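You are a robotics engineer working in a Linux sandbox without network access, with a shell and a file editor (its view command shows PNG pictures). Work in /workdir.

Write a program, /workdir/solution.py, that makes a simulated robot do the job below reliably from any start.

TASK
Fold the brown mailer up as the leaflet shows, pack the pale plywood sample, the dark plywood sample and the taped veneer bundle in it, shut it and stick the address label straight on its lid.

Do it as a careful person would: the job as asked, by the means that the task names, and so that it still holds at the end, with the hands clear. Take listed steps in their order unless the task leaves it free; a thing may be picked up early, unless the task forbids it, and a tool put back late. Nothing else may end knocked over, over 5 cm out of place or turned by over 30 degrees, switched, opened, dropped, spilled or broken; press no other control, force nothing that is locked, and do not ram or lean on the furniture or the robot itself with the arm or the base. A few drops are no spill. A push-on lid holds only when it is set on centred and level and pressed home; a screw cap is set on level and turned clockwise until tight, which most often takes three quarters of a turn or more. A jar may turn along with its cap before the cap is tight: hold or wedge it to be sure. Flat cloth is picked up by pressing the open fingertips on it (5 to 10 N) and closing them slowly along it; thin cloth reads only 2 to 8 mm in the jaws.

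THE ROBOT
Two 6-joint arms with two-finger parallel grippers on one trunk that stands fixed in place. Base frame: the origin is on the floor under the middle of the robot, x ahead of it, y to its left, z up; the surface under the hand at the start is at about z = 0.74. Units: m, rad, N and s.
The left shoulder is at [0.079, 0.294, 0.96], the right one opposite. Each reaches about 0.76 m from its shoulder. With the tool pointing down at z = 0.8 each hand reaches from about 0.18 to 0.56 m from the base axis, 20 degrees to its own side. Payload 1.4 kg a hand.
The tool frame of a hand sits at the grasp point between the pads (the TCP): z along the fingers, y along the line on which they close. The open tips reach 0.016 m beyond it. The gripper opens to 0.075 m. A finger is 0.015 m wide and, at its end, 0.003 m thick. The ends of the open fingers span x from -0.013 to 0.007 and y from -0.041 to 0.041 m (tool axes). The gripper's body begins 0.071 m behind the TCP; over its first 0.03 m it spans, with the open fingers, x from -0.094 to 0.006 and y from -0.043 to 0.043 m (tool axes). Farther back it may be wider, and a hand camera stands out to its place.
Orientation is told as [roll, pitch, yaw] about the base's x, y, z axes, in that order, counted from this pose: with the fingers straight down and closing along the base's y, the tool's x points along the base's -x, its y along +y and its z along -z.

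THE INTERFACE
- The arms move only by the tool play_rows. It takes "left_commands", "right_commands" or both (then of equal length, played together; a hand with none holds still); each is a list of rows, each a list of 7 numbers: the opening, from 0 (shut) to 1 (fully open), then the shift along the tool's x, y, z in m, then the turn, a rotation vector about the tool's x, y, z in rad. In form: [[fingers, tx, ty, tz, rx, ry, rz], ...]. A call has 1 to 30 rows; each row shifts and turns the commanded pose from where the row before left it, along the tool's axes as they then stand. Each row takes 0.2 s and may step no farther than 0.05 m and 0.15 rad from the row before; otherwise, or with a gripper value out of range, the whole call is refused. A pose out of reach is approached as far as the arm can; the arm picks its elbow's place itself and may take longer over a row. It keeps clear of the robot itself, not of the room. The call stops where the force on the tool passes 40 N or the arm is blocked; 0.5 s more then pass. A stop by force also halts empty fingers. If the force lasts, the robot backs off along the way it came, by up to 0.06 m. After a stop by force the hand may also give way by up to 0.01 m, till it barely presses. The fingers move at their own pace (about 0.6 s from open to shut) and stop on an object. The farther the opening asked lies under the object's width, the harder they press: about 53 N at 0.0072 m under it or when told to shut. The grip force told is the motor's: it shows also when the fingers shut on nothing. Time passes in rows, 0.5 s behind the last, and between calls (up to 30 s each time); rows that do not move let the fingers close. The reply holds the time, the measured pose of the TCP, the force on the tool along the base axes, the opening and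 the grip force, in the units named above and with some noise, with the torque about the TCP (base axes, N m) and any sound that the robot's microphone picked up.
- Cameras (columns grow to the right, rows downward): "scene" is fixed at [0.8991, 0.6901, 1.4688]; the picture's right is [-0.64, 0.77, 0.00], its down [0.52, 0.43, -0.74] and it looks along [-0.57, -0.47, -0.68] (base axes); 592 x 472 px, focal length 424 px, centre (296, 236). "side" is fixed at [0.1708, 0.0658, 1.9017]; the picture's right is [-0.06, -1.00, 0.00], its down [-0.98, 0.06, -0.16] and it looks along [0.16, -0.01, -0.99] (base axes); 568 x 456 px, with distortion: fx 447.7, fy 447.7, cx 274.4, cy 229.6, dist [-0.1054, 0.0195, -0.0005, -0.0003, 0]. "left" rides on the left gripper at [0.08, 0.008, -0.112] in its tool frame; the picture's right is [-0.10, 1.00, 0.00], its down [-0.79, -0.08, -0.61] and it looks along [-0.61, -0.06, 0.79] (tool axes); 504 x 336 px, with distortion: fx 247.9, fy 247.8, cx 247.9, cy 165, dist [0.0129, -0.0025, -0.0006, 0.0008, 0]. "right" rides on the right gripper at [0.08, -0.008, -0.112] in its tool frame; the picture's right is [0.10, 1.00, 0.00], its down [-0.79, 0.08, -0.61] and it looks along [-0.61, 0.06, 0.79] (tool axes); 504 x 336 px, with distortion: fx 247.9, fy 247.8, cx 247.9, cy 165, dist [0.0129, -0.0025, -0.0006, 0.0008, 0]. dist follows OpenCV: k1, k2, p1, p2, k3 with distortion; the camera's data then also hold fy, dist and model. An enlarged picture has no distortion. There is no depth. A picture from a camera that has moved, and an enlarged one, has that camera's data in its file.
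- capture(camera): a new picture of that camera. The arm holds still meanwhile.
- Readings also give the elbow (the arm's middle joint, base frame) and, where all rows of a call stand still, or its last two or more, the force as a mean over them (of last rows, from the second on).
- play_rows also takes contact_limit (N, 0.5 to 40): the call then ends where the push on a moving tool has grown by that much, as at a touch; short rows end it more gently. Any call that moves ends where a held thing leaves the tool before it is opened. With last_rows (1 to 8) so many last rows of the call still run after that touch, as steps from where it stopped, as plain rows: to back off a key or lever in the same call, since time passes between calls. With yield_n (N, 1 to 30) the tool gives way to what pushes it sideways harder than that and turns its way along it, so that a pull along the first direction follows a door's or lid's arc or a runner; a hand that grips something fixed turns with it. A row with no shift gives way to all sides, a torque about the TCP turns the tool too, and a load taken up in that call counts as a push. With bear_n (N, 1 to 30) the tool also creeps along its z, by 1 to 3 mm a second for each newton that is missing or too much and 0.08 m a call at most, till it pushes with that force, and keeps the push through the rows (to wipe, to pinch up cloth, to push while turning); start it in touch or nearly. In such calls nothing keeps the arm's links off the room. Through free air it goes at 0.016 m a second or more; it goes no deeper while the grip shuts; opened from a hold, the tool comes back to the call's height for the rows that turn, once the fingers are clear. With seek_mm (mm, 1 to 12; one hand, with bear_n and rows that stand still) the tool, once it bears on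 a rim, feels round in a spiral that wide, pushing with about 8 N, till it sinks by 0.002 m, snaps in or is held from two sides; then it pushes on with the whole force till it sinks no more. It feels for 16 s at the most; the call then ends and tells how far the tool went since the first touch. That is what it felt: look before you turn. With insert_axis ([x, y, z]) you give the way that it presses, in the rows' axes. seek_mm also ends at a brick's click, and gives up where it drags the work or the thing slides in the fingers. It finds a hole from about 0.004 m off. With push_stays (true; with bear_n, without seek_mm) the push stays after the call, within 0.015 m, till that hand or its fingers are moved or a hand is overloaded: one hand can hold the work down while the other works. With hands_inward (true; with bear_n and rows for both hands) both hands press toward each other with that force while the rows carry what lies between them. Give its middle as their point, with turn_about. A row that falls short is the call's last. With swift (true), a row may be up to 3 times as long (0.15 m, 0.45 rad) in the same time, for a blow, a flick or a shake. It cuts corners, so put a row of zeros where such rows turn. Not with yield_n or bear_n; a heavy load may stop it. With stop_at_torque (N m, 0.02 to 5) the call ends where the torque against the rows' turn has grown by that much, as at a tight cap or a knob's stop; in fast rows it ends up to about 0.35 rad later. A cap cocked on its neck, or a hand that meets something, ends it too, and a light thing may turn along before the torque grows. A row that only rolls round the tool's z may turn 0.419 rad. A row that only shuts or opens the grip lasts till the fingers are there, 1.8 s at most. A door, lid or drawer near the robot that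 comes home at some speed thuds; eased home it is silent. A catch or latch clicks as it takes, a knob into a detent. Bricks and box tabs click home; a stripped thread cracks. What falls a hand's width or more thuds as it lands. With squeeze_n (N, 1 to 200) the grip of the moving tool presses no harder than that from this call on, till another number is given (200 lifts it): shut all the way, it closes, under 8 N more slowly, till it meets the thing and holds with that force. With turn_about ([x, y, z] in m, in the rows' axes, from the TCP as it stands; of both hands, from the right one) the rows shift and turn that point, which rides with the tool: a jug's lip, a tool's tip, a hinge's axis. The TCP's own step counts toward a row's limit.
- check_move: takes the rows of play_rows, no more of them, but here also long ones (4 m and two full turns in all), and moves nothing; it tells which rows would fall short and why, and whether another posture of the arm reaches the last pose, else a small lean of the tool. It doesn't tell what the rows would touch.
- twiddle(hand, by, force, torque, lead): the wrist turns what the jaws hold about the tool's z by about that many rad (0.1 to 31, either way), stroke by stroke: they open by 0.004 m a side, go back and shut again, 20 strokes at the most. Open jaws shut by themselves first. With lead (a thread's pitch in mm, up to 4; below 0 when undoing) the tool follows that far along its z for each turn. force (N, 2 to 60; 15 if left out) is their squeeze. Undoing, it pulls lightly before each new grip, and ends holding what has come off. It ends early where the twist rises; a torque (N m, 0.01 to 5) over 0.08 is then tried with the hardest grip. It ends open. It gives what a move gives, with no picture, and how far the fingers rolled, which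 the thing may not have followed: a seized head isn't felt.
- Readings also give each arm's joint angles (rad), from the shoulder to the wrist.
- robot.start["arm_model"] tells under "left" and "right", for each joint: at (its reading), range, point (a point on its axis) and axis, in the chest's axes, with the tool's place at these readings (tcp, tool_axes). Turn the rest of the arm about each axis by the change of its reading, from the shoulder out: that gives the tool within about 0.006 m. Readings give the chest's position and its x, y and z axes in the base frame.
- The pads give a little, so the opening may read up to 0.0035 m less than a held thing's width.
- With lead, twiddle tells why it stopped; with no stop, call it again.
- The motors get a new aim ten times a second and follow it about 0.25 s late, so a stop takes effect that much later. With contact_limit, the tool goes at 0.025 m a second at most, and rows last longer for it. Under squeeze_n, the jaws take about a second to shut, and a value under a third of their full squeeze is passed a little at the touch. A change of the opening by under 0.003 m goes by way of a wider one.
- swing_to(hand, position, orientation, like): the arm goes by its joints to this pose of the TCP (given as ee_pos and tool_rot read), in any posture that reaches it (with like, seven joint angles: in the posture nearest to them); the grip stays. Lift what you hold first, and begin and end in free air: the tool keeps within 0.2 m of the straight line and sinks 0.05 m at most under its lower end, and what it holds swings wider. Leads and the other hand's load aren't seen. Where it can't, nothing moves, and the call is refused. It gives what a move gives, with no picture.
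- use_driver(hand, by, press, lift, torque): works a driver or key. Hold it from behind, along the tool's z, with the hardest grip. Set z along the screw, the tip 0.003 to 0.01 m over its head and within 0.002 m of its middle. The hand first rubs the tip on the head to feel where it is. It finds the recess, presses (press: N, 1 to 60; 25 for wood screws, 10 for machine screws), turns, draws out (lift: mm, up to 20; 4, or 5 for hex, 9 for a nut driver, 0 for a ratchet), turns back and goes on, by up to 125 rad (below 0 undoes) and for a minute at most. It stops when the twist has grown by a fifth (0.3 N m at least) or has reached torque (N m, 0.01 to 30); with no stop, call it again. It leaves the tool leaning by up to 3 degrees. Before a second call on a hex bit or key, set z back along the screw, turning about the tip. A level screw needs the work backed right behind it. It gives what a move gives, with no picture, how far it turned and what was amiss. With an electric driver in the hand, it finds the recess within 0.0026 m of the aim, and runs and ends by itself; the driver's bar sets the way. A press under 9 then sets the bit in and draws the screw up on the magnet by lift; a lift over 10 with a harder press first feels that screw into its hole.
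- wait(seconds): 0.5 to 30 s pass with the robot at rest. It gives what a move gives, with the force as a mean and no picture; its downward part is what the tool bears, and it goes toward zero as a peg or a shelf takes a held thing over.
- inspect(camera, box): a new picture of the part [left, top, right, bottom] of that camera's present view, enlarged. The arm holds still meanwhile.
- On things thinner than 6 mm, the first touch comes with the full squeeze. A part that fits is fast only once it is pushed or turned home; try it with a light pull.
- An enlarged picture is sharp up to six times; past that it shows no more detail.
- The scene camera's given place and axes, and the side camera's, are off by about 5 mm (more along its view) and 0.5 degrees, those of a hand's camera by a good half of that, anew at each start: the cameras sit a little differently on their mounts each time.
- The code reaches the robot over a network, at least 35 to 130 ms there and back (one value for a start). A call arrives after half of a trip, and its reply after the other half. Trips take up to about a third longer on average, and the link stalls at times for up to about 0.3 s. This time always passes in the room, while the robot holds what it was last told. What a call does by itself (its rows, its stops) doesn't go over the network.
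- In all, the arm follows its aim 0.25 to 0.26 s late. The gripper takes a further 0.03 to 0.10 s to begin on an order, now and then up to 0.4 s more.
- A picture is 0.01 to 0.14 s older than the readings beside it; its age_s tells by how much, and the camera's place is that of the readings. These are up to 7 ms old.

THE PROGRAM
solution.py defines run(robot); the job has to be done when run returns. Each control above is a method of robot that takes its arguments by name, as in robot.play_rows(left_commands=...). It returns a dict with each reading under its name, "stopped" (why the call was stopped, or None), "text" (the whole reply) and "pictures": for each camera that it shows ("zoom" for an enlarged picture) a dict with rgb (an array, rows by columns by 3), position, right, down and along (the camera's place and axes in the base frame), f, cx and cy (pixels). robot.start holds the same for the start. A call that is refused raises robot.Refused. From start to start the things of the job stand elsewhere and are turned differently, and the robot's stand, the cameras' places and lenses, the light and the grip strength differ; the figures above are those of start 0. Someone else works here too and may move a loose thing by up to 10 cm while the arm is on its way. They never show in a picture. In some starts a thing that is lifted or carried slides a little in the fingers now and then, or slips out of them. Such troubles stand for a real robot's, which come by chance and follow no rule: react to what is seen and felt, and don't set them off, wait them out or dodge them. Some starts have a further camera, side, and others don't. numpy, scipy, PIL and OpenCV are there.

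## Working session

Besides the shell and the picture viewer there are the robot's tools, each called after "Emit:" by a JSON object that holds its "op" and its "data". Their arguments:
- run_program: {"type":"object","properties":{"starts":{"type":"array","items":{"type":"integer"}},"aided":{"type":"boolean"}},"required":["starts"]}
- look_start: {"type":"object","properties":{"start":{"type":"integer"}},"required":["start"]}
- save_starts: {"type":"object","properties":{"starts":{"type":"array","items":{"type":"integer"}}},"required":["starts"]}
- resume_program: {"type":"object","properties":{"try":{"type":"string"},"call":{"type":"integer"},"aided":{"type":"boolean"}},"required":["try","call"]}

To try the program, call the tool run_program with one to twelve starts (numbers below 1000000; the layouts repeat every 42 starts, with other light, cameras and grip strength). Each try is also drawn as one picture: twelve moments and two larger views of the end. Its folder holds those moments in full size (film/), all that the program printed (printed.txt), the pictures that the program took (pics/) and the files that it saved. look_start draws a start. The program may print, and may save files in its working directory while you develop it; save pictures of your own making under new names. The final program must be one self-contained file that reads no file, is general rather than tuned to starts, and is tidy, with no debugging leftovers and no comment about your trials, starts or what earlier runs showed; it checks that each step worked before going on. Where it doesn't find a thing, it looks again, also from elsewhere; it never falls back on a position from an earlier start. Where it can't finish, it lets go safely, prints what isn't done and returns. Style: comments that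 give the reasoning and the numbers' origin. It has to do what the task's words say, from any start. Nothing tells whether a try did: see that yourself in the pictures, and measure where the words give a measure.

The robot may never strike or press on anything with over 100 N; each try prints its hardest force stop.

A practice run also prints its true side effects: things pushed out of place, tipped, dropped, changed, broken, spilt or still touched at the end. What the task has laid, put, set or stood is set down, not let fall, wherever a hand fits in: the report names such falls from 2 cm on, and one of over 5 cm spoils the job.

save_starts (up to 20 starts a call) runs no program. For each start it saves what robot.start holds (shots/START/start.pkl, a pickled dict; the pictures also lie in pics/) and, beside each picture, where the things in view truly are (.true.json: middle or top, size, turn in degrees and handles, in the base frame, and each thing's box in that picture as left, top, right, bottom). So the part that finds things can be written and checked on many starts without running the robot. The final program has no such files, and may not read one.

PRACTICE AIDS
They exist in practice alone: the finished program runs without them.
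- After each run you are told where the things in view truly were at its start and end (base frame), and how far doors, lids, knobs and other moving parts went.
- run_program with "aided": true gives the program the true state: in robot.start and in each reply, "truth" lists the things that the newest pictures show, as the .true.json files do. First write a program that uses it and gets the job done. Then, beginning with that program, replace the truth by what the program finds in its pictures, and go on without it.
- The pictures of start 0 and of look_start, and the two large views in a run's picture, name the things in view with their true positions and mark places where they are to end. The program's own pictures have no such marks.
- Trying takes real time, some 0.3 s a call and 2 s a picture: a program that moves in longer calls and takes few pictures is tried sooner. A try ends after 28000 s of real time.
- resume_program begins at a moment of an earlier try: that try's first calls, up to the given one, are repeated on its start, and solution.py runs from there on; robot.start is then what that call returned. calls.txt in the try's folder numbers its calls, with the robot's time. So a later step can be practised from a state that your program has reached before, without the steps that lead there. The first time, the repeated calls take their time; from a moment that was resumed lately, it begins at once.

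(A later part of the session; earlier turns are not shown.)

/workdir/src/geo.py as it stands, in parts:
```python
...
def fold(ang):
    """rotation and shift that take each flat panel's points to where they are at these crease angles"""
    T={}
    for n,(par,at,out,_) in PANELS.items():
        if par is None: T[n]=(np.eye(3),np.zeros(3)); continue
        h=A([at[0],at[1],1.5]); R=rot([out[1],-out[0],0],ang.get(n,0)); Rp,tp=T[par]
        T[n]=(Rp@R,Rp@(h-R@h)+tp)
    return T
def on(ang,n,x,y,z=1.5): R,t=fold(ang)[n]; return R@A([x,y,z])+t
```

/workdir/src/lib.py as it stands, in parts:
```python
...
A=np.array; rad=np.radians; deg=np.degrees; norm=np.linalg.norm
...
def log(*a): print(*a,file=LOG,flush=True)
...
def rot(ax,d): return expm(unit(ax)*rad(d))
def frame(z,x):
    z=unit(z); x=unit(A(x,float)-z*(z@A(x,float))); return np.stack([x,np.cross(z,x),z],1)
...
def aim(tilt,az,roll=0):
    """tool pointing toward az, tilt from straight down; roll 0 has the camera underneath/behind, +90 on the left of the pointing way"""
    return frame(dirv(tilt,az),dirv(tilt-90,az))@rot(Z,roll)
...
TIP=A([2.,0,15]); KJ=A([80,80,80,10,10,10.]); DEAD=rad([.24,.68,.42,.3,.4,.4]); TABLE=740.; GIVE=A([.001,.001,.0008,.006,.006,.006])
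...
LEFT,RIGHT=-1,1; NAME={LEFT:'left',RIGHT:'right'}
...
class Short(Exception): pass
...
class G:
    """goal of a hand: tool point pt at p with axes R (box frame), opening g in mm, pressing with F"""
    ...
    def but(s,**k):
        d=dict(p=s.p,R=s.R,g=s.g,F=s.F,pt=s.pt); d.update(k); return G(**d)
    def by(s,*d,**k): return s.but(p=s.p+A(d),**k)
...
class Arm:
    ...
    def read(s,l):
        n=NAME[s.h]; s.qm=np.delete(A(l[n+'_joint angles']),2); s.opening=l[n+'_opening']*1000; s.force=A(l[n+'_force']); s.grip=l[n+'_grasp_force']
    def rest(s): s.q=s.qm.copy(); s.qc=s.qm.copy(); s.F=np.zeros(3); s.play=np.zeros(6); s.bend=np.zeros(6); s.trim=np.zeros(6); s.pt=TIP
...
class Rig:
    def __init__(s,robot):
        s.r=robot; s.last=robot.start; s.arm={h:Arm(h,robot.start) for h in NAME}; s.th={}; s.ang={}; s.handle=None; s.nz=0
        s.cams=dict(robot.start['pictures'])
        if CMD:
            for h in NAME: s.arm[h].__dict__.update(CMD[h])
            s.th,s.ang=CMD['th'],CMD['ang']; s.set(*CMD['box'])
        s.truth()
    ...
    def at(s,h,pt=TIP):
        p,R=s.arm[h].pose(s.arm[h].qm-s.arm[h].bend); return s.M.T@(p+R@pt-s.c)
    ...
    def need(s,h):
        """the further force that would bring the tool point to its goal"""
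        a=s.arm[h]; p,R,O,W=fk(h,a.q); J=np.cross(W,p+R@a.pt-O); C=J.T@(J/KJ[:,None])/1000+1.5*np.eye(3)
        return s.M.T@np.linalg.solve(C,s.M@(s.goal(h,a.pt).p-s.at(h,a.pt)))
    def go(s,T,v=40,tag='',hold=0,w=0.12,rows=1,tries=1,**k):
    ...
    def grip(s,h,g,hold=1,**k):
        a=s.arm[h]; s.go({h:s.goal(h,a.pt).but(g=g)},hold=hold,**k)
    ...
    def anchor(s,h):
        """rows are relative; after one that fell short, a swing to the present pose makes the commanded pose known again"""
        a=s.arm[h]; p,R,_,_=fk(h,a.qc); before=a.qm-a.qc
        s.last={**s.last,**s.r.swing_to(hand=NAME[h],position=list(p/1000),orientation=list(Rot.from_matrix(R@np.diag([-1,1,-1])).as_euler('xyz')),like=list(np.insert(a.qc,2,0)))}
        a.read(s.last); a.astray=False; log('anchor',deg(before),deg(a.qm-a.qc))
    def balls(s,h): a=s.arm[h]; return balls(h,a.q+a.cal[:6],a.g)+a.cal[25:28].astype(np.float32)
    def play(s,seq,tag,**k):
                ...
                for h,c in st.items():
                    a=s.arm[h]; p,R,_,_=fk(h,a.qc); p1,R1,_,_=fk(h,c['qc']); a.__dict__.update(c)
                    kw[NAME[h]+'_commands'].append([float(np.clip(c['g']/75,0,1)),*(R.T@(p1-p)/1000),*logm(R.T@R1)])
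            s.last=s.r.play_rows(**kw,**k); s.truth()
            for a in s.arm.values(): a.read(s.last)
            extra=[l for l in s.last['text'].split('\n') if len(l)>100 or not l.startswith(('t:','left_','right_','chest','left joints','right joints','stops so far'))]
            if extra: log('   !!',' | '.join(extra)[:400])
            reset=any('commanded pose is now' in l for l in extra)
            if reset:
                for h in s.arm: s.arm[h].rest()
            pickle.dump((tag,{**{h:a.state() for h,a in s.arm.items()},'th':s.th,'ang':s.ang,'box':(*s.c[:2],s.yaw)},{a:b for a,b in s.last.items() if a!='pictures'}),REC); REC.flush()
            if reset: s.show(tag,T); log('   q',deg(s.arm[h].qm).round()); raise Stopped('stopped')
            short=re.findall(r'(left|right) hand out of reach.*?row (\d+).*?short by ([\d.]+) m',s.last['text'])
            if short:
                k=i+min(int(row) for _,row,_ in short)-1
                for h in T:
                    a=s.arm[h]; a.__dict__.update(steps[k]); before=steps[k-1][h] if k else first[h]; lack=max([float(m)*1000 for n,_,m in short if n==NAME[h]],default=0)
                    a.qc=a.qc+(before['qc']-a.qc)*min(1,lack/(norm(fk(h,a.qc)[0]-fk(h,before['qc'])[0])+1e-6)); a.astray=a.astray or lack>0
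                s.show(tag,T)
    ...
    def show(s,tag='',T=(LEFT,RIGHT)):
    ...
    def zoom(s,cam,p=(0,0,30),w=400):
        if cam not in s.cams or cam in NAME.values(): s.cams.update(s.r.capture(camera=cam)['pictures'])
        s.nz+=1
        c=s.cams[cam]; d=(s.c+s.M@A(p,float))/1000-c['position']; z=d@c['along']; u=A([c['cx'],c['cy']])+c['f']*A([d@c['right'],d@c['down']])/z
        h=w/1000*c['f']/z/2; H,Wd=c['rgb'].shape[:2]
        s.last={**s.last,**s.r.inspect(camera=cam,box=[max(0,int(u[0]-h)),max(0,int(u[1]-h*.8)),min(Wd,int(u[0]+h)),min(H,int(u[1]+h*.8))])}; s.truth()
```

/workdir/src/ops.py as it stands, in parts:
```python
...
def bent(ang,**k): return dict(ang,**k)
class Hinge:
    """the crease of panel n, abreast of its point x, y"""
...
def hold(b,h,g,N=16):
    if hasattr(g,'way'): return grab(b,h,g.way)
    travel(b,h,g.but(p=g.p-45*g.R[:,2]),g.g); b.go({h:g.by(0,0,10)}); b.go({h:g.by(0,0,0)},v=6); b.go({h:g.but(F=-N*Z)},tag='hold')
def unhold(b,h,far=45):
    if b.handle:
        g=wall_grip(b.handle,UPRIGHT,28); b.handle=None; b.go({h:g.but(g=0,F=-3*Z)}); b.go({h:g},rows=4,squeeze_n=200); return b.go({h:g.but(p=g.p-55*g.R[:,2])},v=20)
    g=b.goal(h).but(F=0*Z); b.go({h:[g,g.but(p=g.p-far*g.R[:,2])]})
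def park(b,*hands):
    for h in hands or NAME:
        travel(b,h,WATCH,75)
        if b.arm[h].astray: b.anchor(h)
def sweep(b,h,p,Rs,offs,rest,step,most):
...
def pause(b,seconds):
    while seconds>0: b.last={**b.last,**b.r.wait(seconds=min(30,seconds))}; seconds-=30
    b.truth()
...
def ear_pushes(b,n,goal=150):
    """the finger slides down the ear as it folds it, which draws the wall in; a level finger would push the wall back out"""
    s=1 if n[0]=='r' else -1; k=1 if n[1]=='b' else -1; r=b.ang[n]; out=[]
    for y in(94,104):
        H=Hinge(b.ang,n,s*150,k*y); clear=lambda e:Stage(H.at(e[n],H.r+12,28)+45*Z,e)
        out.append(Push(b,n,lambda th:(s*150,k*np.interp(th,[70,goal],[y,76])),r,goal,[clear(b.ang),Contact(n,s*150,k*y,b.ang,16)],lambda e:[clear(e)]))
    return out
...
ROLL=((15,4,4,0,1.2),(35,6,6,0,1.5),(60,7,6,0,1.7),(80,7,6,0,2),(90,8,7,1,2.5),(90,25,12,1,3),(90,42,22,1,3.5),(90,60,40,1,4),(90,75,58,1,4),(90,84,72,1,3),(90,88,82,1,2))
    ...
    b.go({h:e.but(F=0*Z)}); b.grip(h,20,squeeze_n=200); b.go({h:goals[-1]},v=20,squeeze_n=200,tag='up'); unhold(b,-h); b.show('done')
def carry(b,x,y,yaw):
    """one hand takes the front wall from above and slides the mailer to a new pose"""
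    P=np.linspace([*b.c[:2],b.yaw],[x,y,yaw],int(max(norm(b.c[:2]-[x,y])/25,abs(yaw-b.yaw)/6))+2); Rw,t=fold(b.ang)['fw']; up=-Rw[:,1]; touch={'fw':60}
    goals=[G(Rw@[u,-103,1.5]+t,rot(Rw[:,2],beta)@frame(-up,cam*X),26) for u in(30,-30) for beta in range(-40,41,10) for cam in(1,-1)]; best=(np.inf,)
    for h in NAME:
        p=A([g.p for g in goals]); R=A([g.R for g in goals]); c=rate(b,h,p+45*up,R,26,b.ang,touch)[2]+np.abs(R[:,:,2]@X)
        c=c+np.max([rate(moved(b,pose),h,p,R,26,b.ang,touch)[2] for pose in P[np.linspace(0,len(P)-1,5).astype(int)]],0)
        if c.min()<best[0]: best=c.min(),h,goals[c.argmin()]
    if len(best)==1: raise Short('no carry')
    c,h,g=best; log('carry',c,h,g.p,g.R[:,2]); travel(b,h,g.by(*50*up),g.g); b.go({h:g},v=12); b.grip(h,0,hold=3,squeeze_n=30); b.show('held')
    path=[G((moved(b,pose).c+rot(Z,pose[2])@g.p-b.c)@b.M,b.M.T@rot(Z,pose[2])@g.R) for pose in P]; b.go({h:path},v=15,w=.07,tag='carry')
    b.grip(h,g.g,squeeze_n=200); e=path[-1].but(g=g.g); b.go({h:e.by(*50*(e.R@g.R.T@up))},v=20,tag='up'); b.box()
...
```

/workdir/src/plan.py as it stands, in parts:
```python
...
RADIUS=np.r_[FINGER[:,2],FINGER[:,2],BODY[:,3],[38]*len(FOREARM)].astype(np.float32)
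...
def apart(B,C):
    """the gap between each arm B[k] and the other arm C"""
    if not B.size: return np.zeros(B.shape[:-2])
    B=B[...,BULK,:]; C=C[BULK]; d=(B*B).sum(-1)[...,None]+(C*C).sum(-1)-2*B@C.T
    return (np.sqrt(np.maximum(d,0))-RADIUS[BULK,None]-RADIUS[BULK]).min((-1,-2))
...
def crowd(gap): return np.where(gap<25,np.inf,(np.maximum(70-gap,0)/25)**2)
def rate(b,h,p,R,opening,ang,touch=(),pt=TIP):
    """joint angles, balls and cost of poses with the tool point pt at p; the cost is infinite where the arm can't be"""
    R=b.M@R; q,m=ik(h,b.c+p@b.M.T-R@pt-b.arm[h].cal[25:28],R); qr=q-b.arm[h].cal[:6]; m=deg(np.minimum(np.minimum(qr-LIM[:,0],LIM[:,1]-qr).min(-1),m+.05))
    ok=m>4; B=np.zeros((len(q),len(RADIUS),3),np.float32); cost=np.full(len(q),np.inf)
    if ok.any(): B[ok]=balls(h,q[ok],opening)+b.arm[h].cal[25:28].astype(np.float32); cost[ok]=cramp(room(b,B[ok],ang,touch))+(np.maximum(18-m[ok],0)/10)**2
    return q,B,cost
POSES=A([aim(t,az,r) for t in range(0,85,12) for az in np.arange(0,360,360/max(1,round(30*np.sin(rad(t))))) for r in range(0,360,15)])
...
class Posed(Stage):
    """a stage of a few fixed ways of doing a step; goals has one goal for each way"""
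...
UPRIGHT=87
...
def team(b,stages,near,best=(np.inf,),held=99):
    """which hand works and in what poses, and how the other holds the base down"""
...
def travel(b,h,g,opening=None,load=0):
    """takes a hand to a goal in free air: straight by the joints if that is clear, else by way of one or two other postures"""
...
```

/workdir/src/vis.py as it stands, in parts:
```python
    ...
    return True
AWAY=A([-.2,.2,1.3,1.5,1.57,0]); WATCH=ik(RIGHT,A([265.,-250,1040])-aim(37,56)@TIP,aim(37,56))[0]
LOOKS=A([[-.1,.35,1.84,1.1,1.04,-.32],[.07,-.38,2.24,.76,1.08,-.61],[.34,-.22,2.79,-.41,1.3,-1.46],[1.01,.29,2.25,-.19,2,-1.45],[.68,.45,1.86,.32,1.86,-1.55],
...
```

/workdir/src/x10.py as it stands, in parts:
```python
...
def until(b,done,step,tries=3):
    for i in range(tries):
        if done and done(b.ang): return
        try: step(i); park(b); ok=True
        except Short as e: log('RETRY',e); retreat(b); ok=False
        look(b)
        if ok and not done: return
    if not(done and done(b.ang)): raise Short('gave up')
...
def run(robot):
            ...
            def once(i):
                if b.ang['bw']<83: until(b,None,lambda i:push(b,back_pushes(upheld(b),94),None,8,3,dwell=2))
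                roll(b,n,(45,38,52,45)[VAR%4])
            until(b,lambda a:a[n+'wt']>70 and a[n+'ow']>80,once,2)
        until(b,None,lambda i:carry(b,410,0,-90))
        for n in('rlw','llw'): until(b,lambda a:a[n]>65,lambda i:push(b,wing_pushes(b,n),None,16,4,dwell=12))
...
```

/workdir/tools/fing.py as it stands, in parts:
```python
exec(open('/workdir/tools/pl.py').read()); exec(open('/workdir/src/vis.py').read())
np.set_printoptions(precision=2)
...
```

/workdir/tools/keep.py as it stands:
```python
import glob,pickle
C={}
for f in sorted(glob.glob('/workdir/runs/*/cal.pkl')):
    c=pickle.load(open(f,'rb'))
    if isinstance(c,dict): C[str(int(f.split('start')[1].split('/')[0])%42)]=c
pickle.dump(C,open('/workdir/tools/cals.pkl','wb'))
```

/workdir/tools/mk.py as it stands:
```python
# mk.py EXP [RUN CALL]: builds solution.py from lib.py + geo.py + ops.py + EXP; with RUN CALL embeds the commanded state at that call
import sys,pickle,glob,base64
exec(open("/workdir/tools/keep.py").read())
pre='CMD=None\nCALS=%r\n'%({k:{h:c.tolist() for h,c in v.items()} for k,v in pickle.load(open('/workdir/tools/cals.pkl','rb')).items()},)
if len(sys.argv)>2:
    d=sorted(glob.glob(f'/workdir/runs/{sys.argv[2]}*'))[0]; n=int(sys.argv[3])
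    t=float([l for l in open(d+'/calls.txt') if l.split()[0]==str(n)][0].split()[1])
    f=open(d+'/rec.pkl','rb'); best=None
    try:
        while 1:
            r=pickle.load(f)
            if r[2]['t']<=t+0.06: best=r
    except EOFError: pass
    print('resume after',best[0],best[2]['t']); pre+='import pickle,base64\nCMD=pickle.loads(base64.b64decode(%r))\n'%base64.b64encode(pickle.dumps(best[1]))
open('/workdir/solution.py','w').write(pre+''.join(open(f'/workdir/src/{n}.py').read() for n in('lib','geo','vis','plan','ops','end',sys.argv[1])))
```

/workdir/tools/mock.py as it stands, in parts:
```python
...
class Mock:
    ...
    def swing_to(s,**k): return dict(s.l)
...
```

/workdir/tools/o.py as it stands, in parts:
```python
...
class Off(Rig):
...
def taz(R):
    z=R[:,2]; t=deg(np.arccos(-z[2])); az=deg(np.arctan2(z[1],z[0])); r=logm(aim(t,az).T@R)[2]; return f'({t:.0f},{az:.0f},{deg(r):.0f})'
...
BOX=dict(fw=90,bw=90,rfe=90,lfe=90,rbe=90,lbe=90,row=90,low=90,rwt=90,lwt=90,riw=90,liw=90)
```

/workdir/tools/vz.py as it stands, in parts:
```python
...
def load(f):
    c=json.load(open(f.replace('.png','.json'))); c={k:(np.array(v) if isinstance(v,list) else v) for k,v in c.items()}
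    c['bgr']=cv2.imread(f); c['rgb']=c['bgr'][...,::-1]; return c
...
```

View /workdir/view/s.png

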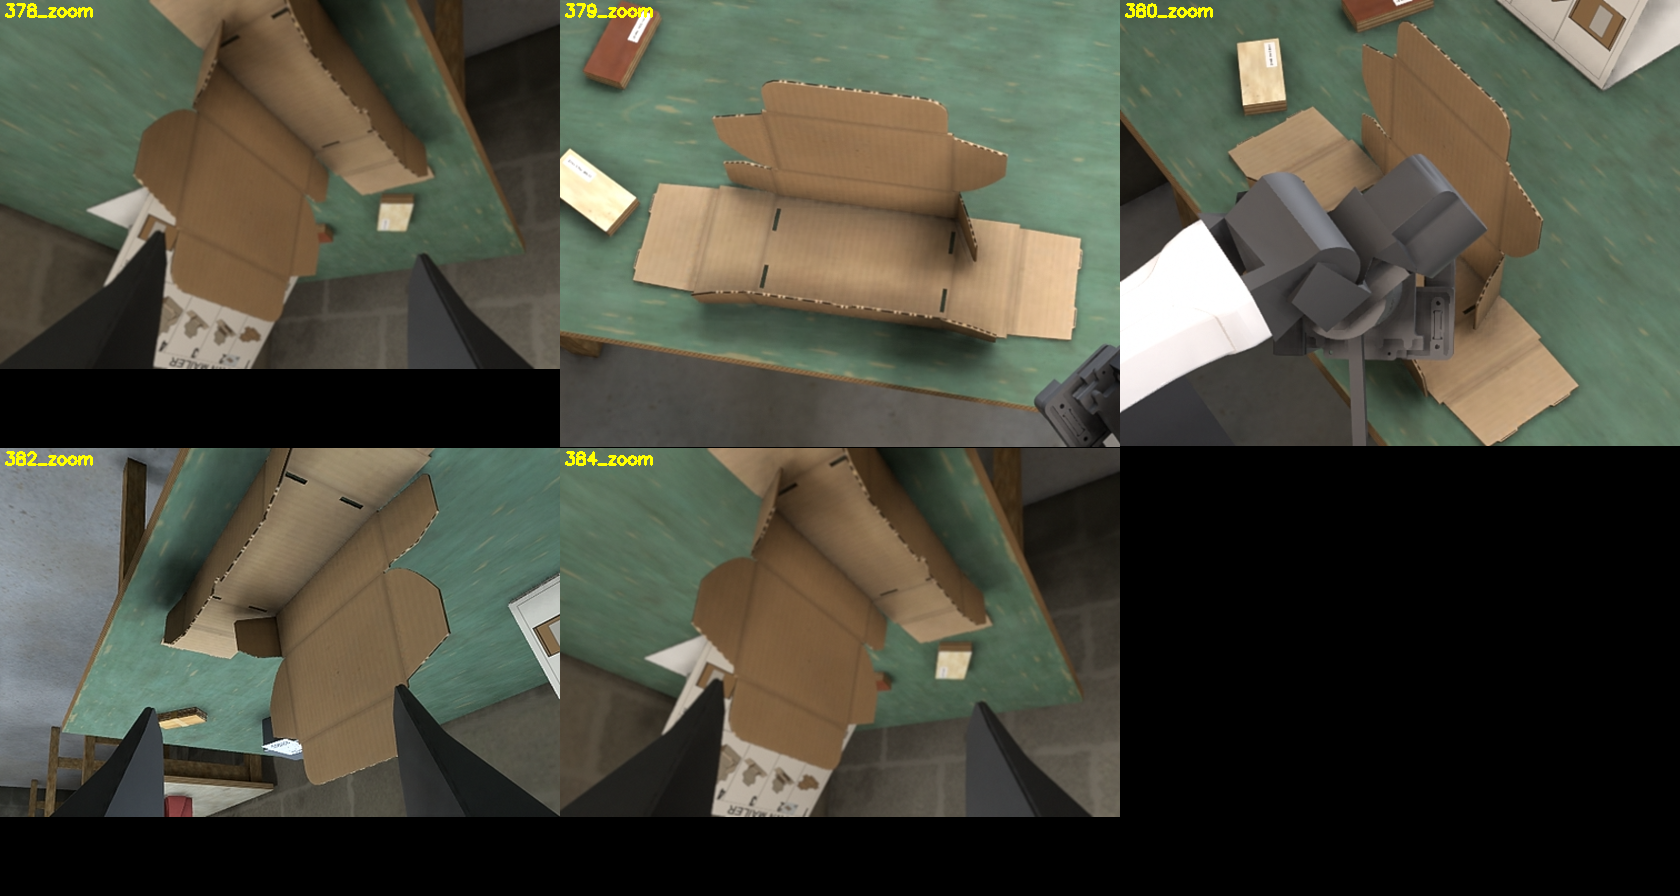

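```bash
cd /workdir; for d in runs/05[012]_*; do echo $d ear:$(grep -c "^EAR" $d/log.txt) pinch:$(grep "^pinch fw" $d/log.txt | awk '{printf "%s%s/%s ",substr($4,1,1),$6,$8}') push:$(grep -c "^plan fw" $d/log.txt) $(grep -c "^plan bw" $d/log.txt); done; awk '/^pinch fw/{n++} n==3||n==6' runs/052_start37/log.txt | head -16 | cut -c1-150; grep -n -E "anchor|!!" runs/052_start79/log.txt | cut -c1-200 | head;  grep -E "^(grab|held|carry [0-9]+\.)" runs/052_start79/log.txt | cut -c1-150; grep -h -E "^grab" runs/052_start{33,41,117}/log.txt | cut -c1-70
```

```text
runs/050_start117 ear:1 pinch:r36/26 r36/26 r42/26 push:1 1
runs/050_start243 ear:0 pinch:r60/32 r60/32 r60/32 push:1 0
runs/050_start33 ear:0 pinch:r60/32 r60/32 push:3 0
runs/050_start75 ear:4 pinch:r42/26 r42/26 push:1 1
runs/051_start117 ear:2 pinch:r30/26 r36/26 push:4 3
runs/051_start159 ear:1 pinch:r36/26 r42/26 push:5 3
runs/051_start33 ear:1 pinch:r36/26 r42/26 push:3 3
runs/051_start37 ear:2 pinch:l36/26 l36/26 l36/26 push:2 1
runs/051_start75 ear:2 pinch:r36/26 r42/26 push:4 3
runs/051_start79 ear:1 pinch:l36/26 l36/26 l36/26 push:4 3
runs/052_start117 ear:2 pinch:r36/26 r36/26 r42/26 push:1 3
runs/052_start33 ear:2 pinch:r36/26 r42/26 push:2 3
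runs/052_start37 ear:4 pinch:l36/32 l36/26 l36/26 l36/26 l36/26 l36/26 push:2 1
runs/052_start41 ear:1 pinch:l30/26 l36/26 push:1 5
runs/052_start75 ear:1 pinch:r36/26 r36/26 r42/26 push:2 1
runs/052_start79 ear:2 pinch:l30/26 l36/26 l36/26 push:2 1
pinch fw 4.8 left top 36 beta 26 [ 50.  -57.    4.9] [-0.9  0.  -0.4]
shut 246.1 L[53 -59 7] d[1 0 2] F[-1 -2 7] o68 box[0 0 1]0/0 
tilt 249.4 L[53 -58 7] d[3 -1 2] F[0 -6 17] o66 fw=10
tilt 250.9 L[52 -52 6] d[2 5 1] F[-2 -3 15] o54 fw=0
off 254.3 L[34 -60 55] d[5 0 5] F[2 0 0] o71 box[1 -5 2]0/0 bw=80
ANG 257.2 {'rbe': -8, 'bw': 80}
pinch fw 4.8 left top 36 beta 26 [ 50.  -57.    4.9] [-0.9  0.  -0.4]
shut 316.5 L[53 -61 7] d[2 -2 2] F[-1 0 9] o67 box[0 -1 2]0/0 
tilt 320.3 L[52 -60 7] d[2 -3 2] F[-1 -4 16] o66 box[0 -1 1]0/0 fw=13
tilt 322.1 L[52 -62 7] d[2 -5 2] F[2 -3 15] o59 fw=22
tilt 323.7 L[51 -61 6] d[1 -4 1] F[-1 -4 15] o59 fw=30
tilt 325.3 L[50 -61 5] d[0 -4 0] F[-1 -6 15] o59 bw=71 fw=40
off 329.0 L[32 -64 48] d[3 -9 -1] F[2 1 -2] o71 box[0 -2 1]-1/0 fw=11
ANG 331.8 {'rbe': -8, 'fw': 11, 'bw': 71}
plan fw 20.7 left -45 hold [66.  44.   4.5] [-0.6  0.  -0.8] 0
hold 345.8 R[66 49 8] d[0 4 3] F[3 -3 21] box[0 1 1]0/0 
9:   !! stopped in row 4 (right hand): the held thing left the tool; the commanded pose is now the measured one
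85:   !! stopped in row 5 (right hand): the force on the tool passed its limit at 40 N (the readings are from after the stop); the commanded pose is now the measured one
105:   !! the left forearm leant on something, up to 7 N
carry 0.0 -1 [ 30.  -64.1  42.9] [ 0.   0.1 -1. ]
held 389.1 L[29 -59 50] d[-1 5 7] F[0 0 1] o2 R[284 -120 311] d[-3 -1 2] F[-1 0 -1] o74 box[-1 7 2]1/0 fw=84
carry 390.7 L[51 -45 52] d[-3 8 9] F[-3 -2 0] o2 box[10 17 3]9/1 
grab 407.9 L[-33 -59 47] d[-1 7 7] F[-1 -1 0] o3 box[0 9 2]1/0 fw=81
grab 458.5 L[-32 -58 47] d[0 7 7] F[-1 -1 0] o2 box[-1 9 2]1/0 
grab 507.8 L[-32 -60 48] d[0 7 8] F[-2 -2 0] o3 box[-1 9 2]1/0 fw=82
grab 400.6 L[-30 -63 30] d[2 3 -10] F[-2 -1 1] o2 box[-1 1 2]1/0 
grab 454.1 L[-32 -63 31] d[0 3 -9] F[-1 -1 2] o2 box[-1 1 2]1/0 bw=85 
grab 502.9 L[-31 -61 30] d[1 4 -9] F[-1 -2 1] o2 box[-1 2 2]1/0 fw=84
grab 551.4 L[-32 -65 30] d[0 1 -10] F[-1 -1 0] o2 box[0 -1 2]1/0 fw=84
grab 601.3 R[35 -67 38] d[3 -2 -2] F[1 0 1] o2 box[0 -4 2]0/0 
grab 652.5 R[37 -68 39] d[5 -3 -1] F[1 -1 0] o2 box[1 -3 2]0/0 fw=85
grab 718.7 L[-32 -63 33] d[-1 3 -7] F[0 0 2] o2 box[-1 1 2]1/0 
grab 753.1 L[-31 -62 33] d[0 3 -7] F[0 -1 0] o2 box[-1 1 2]1/0 fw=85
grab 821.3 R[35 -67 39] d[4 0 -1] F[0 0 2] o3 box[-1 -2 1]0/0 
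grab 860.5 L[-33 -62 33] d[-1 4 -7] F[-1 0 1] o2 box[-1 2 2]1/0 fw=85
grab 425.4 L[-29 -64 39] d[3 0 0] F[-1 -1 1] o2 box[0 -2 2]0/0 
grab 477.8 L[-30 -65 39] d[2 -2 -1] F[-1 -1 0] o2 box[0 -2 2]0/0 bw=86
grab 525.2 L[-29 -65 40] d[3 -1 1] F[-1 -1 0] o3 box[0 -1 2]0/0 bw=85 
grab 573.3 L[-29 -66 39] d[3 -2 0] F[-1 0 1] o2 
grab 626.0 R[30 -65 42] d[-2 0 2] F[2 0 0] o2 box[0 0 2]0/0 
grab 677.1 R[31 -65 41] d[-1 -2 1] F[1 0 2] o2 box[0 -1 1]-1/0 
grab 740.5 L[-31 -67 39] d[0 -1 -1] F[0 -1 1] o2 box[0 -3 2]0/0 
grab 773.7 L[-60 -67 38] d[2 -4 -2] F[-2 0 1] o3 box[0 -5 2]0/0 
grab 831.1 L[-30 -65 38] d[2 -2 -2] F[0 0 2] o2 box[0 -3 1]0/0 
grab 864.7 L[-30 -66 40] d[2 -2 0] F[-1 -1 0] o2 box[0 -4 2]0/0 
grab 368.1 L[-31 -63 35] d[0 3 -5] F[0 -2 0] o2 box[0 1 2]0/0 fw=84
grab 422.5 L[-33 -61 34] d[-1 2 -6] F[0 0 0] o2 box[0 1 2]1/0 
grab 473.1 R[34 -65 36] d[2 0 -4] F[1 -1 1] o2 box[-1 -1 2]0/0 fw=85
grab 522.9 R[37 -64 35] d[5 -1 -5] F[1 0 2] o2 box[0 -1 1]0/0 
grab 586.5 R[38 -65 32] d[8 1 -8] F[1 0 0] o2 box[-1 -1 2]1/0 
grab 620.6 R[35 -64 34] d[3 -1 -6] F[0 1 0] o2 box[0 -2 2]0/0 
grab 688.9 R[33 -65 38] d[1 -2 -2] F[2 -1 0] o3 box[-1 -3 2]1/0 liw=72
grab 721.4 R[62 -65 38] d[0 -2 -2] F[1 0 2] o2 box[0 -2 1]0/0 
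```

```bash
cd /workdir; grep -h anchor runs/05[012]_*/log.txt | head -12; cat > /tmp/a.py <<'E'
import pickle,sys,numpy as np
np.set_printoptions(precision=1,suppress=True,linewidth=200)
f=open(f'/workdir/runs/{sys.argv[1]}/looks.pkl','rb'); old=None
while 1:
    try: r=pickle.load(f)
    except EOFError: break
    v=np.r_[[np.degrees(r['arm'][h]['qm']-r['arm'][h]['q']) for h in(-1,1)]]
    if old is None or abs(v-old).max()>.5: print(r['t'],v[0],v[1]); old=v
E
python3 /tmp/a.py 052_start33; python3 /tmp/a.py 052_start117; grep -E "!!|^ANG" runs/052_start117/log.txt | cut -c1-110 | head -14
```

```text
anchor [-0.1  0.1  1.1 -0.5  0.2 -0.6] [ 0.   0.1  0.4 -0.5  0.3 -0.4]
anchor [-0.1 -0.1  1.1 -0.8 -0.1 -0.3] [ 0.1 -0.1  0.5 -0.5 -0.1 -0.1]
anchor [10.1 18.7 -4.1 -7.6  9.7  5.5] [ 0.1  0.  -0.5 -0.3  0.3  0.2]
8.0 [ 0.7 -0.4  0.1 -0.1  0.2  0.3] [ 0.8 -0.5 -0.1 -0.4  0.3  0.7]
42.4 [ 0.1 -0.5  0.5 -0.4  0.1  0.3] [ 0.9 -0.5  0.1 -0.4  0.3  0.5]
125.3 [ 1.3 -1.6  1.3 -1.2  1.3  1. ] [ 0.4 -0.9  0.1 -0.4  0.5  0.2]
191.1 [-0.2 -0.6 -0.9  0.  -0.1  0.6] [ 0.9 -0.6  0.1 -0.4  0.5  0.3]
213.1 [-0.2 -0.6 -0.7  0.  -0.2  0.6] [ 0.1 -0.8  1.  -0.2  0.3  0.1]
240.9 [-0.3 -0.5 -0.6  0.  -0.2  0.6] [ 0.9 -0.6  0.7 -0.7  0.7  0.6]
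308.0 [-0.2 -0.6  0.3 -0.2  0.3 -0.3] [ 1.2 -0.5  0.6 -1.2  0.7  0.8]
369.7 [ 5.5 -1.7  0.8 -2.8  4.3  5.9] [ 1.3 -0.1 -1.   0.4  1.3  1.3]
386.6 [ 6.9 -2.1  1.  -3.4  5.   6.9] [ 1.2 -0.1 -0.9  0.5  1.3  1.3]
442.7 [ 6.4 -2.4  1.1 -3.   4.8  6.7] [ 1.4  0.6 -1.2  0.9  1.5  1.7]
491.0 [ 6.5 -1.7  1.1 -3.2  5.   7. ] [ 1.   0.6 -1.7  0.8  1.4  1.2]
540.2 [ 6.2 -1.7  1.  -3.4  4.8  6. ] [ 1.8  0.8 -2.1  0.8  1.5  2.1]
589.2 [ 6.4 -1.9  1.2 -3.4  4.7  6.6] [ 0.9  0.3 -1.2  0.8  1.   0.9]
640.0 [ 5.8 -1.7  0.7 -2.6  4.4  6.2] [ 0.9  0.2 -0.8  0.4  1.3  1.1]
691.5 [ 5.3 -2.1  0.9 -2.7  4.2  6.1] [ 0.5  0.6 -1.7  1.3  1.   1.4]
707.5 [ 6.5 -1.7  0.4 -2.4  4.7  6.7] [ 0.5  0.6 -1.6  1.5  0.9  1.2]
743.2 [ 6.4 -1.7  0.8 -2.8  4.6  6.3] [ 0.9  0.8 -1.9  0.9  1.3  0.9]
810.1 [ 6.6 -1.5  0.5 -3.   4.8  7. ] [ 0.7  0.6 -1.9  1.1  1.   0.7]
850.2 [ 6.2 -2.   1.1 -2.8  4.6  6.3] [ 1.   0.8 -2.2  1.1  1.5  0.9]
910.6 [ 5.8 -1.7  0.6 -2.7  4.6  6.1] [ 1.1 -0.1 -1.3  0.8  1.4  1.3]
7.6 [ 0.2 -0.4  0.2 -0.2  0.1  0. ] [ 0.1 -0.6 -0.  -0.2  0.1  0.1]
42.3 [ 0.5 -0.1 -0.4  0.   0.3  0.6] [ 0.2 -0.6  0.2 -0.2  0.1 -0.1]
124.8 [ 1.5 -1.9  1.5 -1.5  1.1  0.9] [ 1.2 -0.5  0.4 -1.2  1.3  0.8]
189.7 [ 1.5 -1.9  1.8 -1.9  1.   1.1] [ 1.  -0.2 -0.  -0.3  1.1  0.4]
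265.5 [ 1.3 -2.1  1.5 -1.8  0.9  1. ] [ 1.5 -0.9  1.1 -1.1  1.3  1.1]
338.5 [ 1.3 -1.6  1.7 -1.9  0.7  1. ] [ 1.2 -0.5  0.1 -1.   1.3  1.2]
409.2 [ 1.5 -2.   1.7 -1.9  1.4  1.8] [ 1.1 -0.5  0.9 -0.6  1.5  0.9]
461.8 [ 1.1 -2.1  1.7 -1.6  1.   0.6] [ 1.2 -0.2  0.4 -0.7  1.5  1. ]
511.3 [ 1.7 -2.   1.6 -1.8  1.3  1.7] [ 1.  -0.5  0.3 -0.8  1.3  1.4]
610.9 [ 1.5 -2.4  2.5 -2.4  1.3  2. ] [ 0.3 -0.6  0.1 -0.3  0.9  1.1]
678.0 [ 0.9 -0.5 -0.2 -0.3  0.7  0.6] [ 0.3 -0.4 -0.4  0.1  0.3  0.8]
711.5 [ 0.1 -0.1 -0.3 -0.1  0.3  0. ] [ 1.1 -0.5 -0.  -0.8  0.9  1.8]
769.5 [ 4.1 -0.5 -1.7  0.5  4.5  3.7] [ 1.2  0.  -1.   0.5  1.4  1.4]
ANG 7.6 {}
ANG 42.3 {}
   !! stopped in row 4 (right hand): the held thing left the tool; the commanded pose is now the measured one
ANG 124.8 {'bw': 29}
ANG 189.7 {'rbe': -6, 'bw': 83}
ANG 212.6 {'rbe': -6, 'bw': 81}
ANG 236.9 {'fw': 6, 'rbe': -6, 'bw': 78}
ANG 265.5 {'fw': 16, 'rbe': -6, 'lbe': -6, 'bw': 75}
ANG 338.5 {'fw': 86, 'lfe': -15, 'rfe': -15, 'rbe': -6, 'lbe': -6, 'bw': 75}
ANG 354.1 {'fw': 85, 'lfe': -15, 'rfe': -15, 'rbe': -6, 'lbe': -6, 'bw': 75}
ANG 409.2 {'fw': 87, 'lfe': -15, 'rfe': -15, 'rbe': 87, 'lbe': -6, 'bw': 75}
ANG 461.8 {'fw': 85, 'lfe': -15, 'rfe': 95, 'rbe': 87, 'lbe': -6, 'bw': 75}
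ANG 511.3 {'fw': 87, 'lfe': -15, 'rfe': 95, 'rbe': 87, 'lbe': 95, 'bw': 75}
ANG 560.8 {'fw': 86, 'lfe': 92, 'rfe': 95, 'rbe': 87, 'lbe': 95, 'bw': 75}
```

```bash
cd /workdir; export OMP_NUM_THREADS=1; python3 - <<'E'
p='/workdir/src/lib.py'; s=open(p).read()
s=s.replace('''            if reset:
                for h in s.arm: s.arm[h].rest()
''','''            text=s.last['text']; s.clicks+='click' in text
            if reset:
                for h in s.arm: s.arm[h].rest(); s.anchor(h)
                s.last['text']=text
''')
s=s.replace("s.handle=None; s.nz=0","s.handle=None; s.nz=0; s.clicks=0")
s=s.replace('''        s.last={**s.last,**s.r.swing_to(hand=NAME[h],position=list(p/1000),orientation=list(Rot.from_matrix(R@np.diag([-1,1,-1])).as_euler('xyz')),like=list(np.insert(a.qc,2,0)))}
        a.read(s.last); a.astray=False; log('anchor',deg(before),deg(a.qm-a.qc))''','''        try: s.last={**s.last,**s.r.swing_to(hand=NAME[h],position=list(p/1000),orientation=list(Rot.from_matrix(R@np.diag([-1,1,-1])).as_euler('xyz')),like=list(np.insert(a.qc,2,0)))}
        except s.r.Refused as e: a.astray=True; return log('anchor refused',e)
        a.read(s.last); a.astray=False; log('anchor',s.last['t'],deg(before),deg(a.qm-a.qc),s.last['stopped'] or '')''')
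open(p,'w').write(s)
p='/workdir/src/ops.py'; s=open(p).read()
s=s.replace("if b.arm[h].astray: b.anchor(h)","if b.arm[h].astray or np.abs(b.arm[h].qm-b.arm[h].q).max()>.02: b.anchor(h)")
s=s.replace("""    for y in(94,104):
        H=Hinge(b.ang,n,s*150,k*y)""","""    for y in((80,) if k>0 else(88,98)):
        H=Hinge(b.ang,n,s*150,k*y)""")
s=s.replace("np.interp(th,[70,goal],[y,76])","np.interp(th,[70,goal],[y,75])")
i=s.index('ROLL=('); j=s.index('def carry')
s=s[:i]+'''ROLL=((15,4,4,45,55,1.2),(35,6,6,45,55,1.5),(60,7,6,45,55,1.7),(80,7,6,45,55,2),(90,8,7,45,55,2.5),(90,28,12,42,55,3),(90,50,12,30,48,4),(90,68,8,17,36,6.5),(90,90,5,10,26,12),(90,90,30,11.5,16,12),(90,90,55,16,8,10),(90,90,72,25,2,7),(90,90,82,35,0,5),(90,90,88,43,0,4))
def roll_stages(b,n,dr=0):
    """the side flap is raised and rolled in by the inner finger, r from the inner wall's crease; the outer finger comes to back the outer wall"""
    s=1 if n=='r' else -1; ways=[(beta,cam,y) for beta in(0,10,20,30,40) for cam in(-1,1) for y in(0,-12,-22)]; like=A([(beta/30)**2+abs(y+10)/24 for beta,_,y in ways])
    touch={n+k:70 for k in('ow','wt','iw','fe','be')}; names=[n+k for k in('ow','wt','iw')]; stages=[]; now=bent(b.ang,fw=UPRIGHT)
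    def add(x,z,t,o,ang,F=(0,0)):
        goals=[]
        for beta,cam,y in ways:
            R=rot(Y,s*t)@rot(X,beta)@frame(-Z,cam*Y); goals.append(G([s*x,y,z],R,o,[s*F[0],0,F[1]],TIP-Y*np.sign(s*R[0,1])*o/2))
        stages.append(Posed(goals,ang,touch,like/10))
    x,_,z=on(now,n+'iw',s*235.8,0,0)*[s,1,1]; z=max(6.5,z-20); add(x+30,z+45,50,0,now); add(x+20,z+2,55,0,now); add(x-14,z,55,0,now)
    for ow,wt,iw,r,t,f in ROLL:
        ang=bent(now,**dict(zip(names,(ow,wt,iw))),**({'bw':90} if wt>80 else {})); R,t0=fold(ang)[n+'iw']; p=(R@[s*(173.1+r+dr*(r<20)),0,-1.5]+t0)*[s,1,1]
        add(p[0],p[2],t,(ow>85)*min(75,(105-p[0])/np.cos(rad(t))),ang,f*(R[:,2]*[s,1,1])[::2] if wt<60 else(-2,-f))
    add(95,22,0,12,ang,(0,-2)); add(88,85,0,24,ang)
    return stages
def roll(b,n,dr=0,dwell=8,lift=34):
    stages=roll_stages(b,n,dr); plan=team(b,stages,None); s=1 if n=='r' else -1
    if len(plan)==1: raise Short('no plan')
    cost,h,g,_,goals=plan; log('plan roll',n,round(cost,1),NAME[h],goals[-1].p,goals[-1].R[:,2],goals[-1].R[:,0],'hold',g.way); clicks=b.clicks
    travel(b,h,goals[0],0); hold(b,-h,g); b.go({-h:[g,g.by(0,0,lift)]},v=8,tag='lift')
    b.go({h:goals[1]},v=15); b.go({h:goals[2]},v=6,tag='under',squeeze_n=30); dF=0*Z
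    b.go({-h:[g,g.but(F=-13*Z)],h:goals[3]},v=6,tag='lower')
    for i,e in enumerate(goals[3:-1]):
        for k in range(1+2*(i>6)):
            b.go({h:e.but(F=e.F+dF)},v=6 if i>6 else 8,w=.07,tag=f'roll{i}'); need=b.need(h)*([1,1,1] if i<7 else[0,1,1]); dF=dF*([1,1,1] if i<7 else[0,1,1])+.6*need; dF*=min(1,8/norm(dF))
            if norm(need)<1.5: break
        if i==8: pause(b,dwell); b.show('dwelt')
    b.grip(h,0,hold=3); b.show('shut'); b.zoom('scene',(0,0,40),330); log('ROLLED',b.clicks-clicks,[b.ang[n+k] for k in('ow','wt','iw')]); unhold(b,-h)
    if b.ang[n+'wt']<84 and b.clicks==clicks:
        b.go({h:e.but(p=b.at(h,e.pt),g=11,F=0*Z)},rows=3,squeeze_n=6); p=np.repeat([[s*100,y,68.] for y in(-48,-38,30,45)],len(POSES),0); R=np.tile(POSES,(4,1,1)); other=b.balls(h)
        _,B,c=rate(b,-h,p,R,0,b.ang,{n+k:25 for k in('ow','wt','iw','fe','be')}); ok=np.flatnonzero(c<np.inf); c[ok]+=crowd(apart(B[ok],other))+(1+R[ok,2,2])*4
        c[ok]+=np.where((norm(B[ok][:,:,None]-other,axis=-1)-RADIUS-RADIUS[:,None]).min((1,2))<6,np.inf,0); log('presser',c.min(),p[c.argmin()],R[c.argmin()][:,2])
        if c.min()<np.inf: hold(b,-h,G(p[c.argmin()],R[c.argmin()]),22); b.grip(h,0,hold=3); b.zoom('scene',(0,0,40),330); b.show('pressed'); log('PRESSED',b.clicks-clicks,[b.ang[n+k] for k in('ow','wt','iw')]); unhold(b,-h); park(b,-h)
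    b.go({h:e.but(F=0*Z,g=0)}); b.grip(h,20,squeeze_n=200); b.go({h:goals[-1]},v=20,squeeze_n=200,tag='up'); b.show('done')
'''+s[j:]
open(p,'w').write(s)
p='/workdir/src/vis.py'; s=open(p).read()
s=s.replace("A([265.,-250,1040])-aim(37,56)@TIP,aim(37,56)","A([275.,-262,1020])-aim(30,60)@TIP,aim(30,60)")
open(p,'w').write(s)
p='/workdir/src/x10.py'; s=open(p).read()
s=s.replace("""                roll(b,n,(45,38,52,45)[VAR%4])
            until(b,lambda a:a[n+'wt']>70 and a[n+'ow']>80,once,2)
""","""                roll(b,n,(0,-2,3,0)[VAR%4],(8,8,8,.5)[VAR%4])
            until(b,None,once,1)
        if min(b.ang['row'],b.ang['low'])<80: raise Short('not rolled')
""")
open(p,'w').write(s)
E
python3 tools/mk.py x10; time python3 tools/mock.py 33 | grep -E "time|FAIL|RETRY|plan .[bf]e|plan roll"; grep presser /tmp/m_start33/log.txt
```

```text
time 767.6999999999994 cpu 28
plan rbe 3.7 right 150 hold [-32.  -63.5  39.9] [ 0.6  0.  -0.8] 0
plan rfe 1.1 right 150 hold [-32.  -63.5  39.9] [ 0.6  0.  -0.8] 0
plan lbe 3.7 left -150 hold [ 32.  -63.5  39.9] [-0.6  0.  -0.8] 0
plan lfe 0.7 left -150 hold [ 32.  -63.5  39.9] [-0.2  0.1 -1. ] 0
plan roll r 2.4 right [ 88. -12.  85.] [ 0.   0.3 -0.9] [ 0.  -0.9 -0.3] hold (-32, -40, -1)
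plan roll l 2.4 left [-88. -12.  85.] [ 0.   0.3 -0.9] [ 0.  -0.9 -0.3] hold (32, 40, 1)
presser inf [100. -48.  68.] [ 0.  0. -1.]
presser inf [-100.  -48.   68.] [ 0.  0. -1.]
real	0m29.353s
user	0m25.836s
sys	0m3.430s
```

```bash
cd /workdir; export OMP_NUM_THREADS=1; cat > /tmp/t.py <<'E'
exec(open('/workdir/tools/o.py').read())
b=Off((425,50,-90),**dict(BOX,low=0,lwt=0,liw=0)); h=RIGHT; n='r'; s=1
st=roll_stages(b,'r'); ways=[(beta,cam,y) for beta in(0,10,20,30,40) for cam in(-1,1) for y in(0,-12,-22)]
p=np.repeat([[s*100,y,68.] for y in(-50,-40,30,45)],len(POSES),0); R=np.tile(POSES,(4,1,1))
_,B,c=rate(b,-h,p,R,0,b.ang,{n+k:25 for k in('ow','wt','iw','fe','be')}); ok=np.flatnonzero(c<np.inf); print(len(ok))
for w,g in zip(ways,st[-2].goals):
    q,O,c0=rate(b,h,g.p[None],g.R[None],12,b.ang,st[-2].touch,g.pt)
    if c0[0]==np.inf: continue
    gap=apart(B[ok],O[0]); fine=(norm(B[ok][:,:,None]-O[0],axis=-1)-RADIUS-RADIUS[:,None]).min((1,2)); i=np.minimum(gap,fine*3).argmax()
    print(w,c0.round(1),gap[i].round(),fine[i].round(),p[ok[i]],taz(R[ok[i]]),c[ok[i]].round(1))
E
python3 /tmp/t.py
```

```text
1695
(10, -1, -22) [4.] 19.0 10.0 [100. -50.  68.] (72,50,-75) 4.9
(20, -1, -12) [0.] 18.0 10.0 [100. -50.  68.] (72,50,-75) 4.9
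(20, -1, -22) [0.] 12.0 3.0 [100. -50.  68.] (72,62,-90) 5.1
(30, -1, 0) [0.] 15.0 13.0 [100. -50.  68.] (72,62,-90) 5.1
(30, -1, -12) [0.] 9.0 4.0 [100. -50.  68.] (72,62,-90) 5.1
(30, -1, -22) [0.7] 6.0 -1.0 [100. -50.  68.] (72,112,120) 0.3
(40, -1, 0) [0.5] 12.0 1.0 [100. -50.  68.] (72,62,-90) 5.1
(40, -1, -12) [2.] -1.0 -1.0 [100. -50.  68.] (60,111,120) 0.0
```

```bash
cd /workdir; export OMP_NUM_THREADS=1; sed -i 's/c\[ok\]+=crowd(apart(B\[ok\],other))+(1+R\[ok,2,2\])\*4/c[ok]+=crowd(apart(B[ok],other)+12)/' src/ops.py; python3 tools/mk.py x10; python3 tools/mock.py 33 | grep -E "time|FAIL|RETRY"; grep presser /tmp/m_start33/log.txt
```

```text
time 478.90000000000094 cpu 18
RETRY no way left [0.4 6. ] 0 159
FAIL  -1 ik -2 leg 0 [ 48.  26. 171. -90.  98.  63.]
presser 3.994534393809836 [100. -48.  68.] [ 0.6  0.7 -0.3]
```

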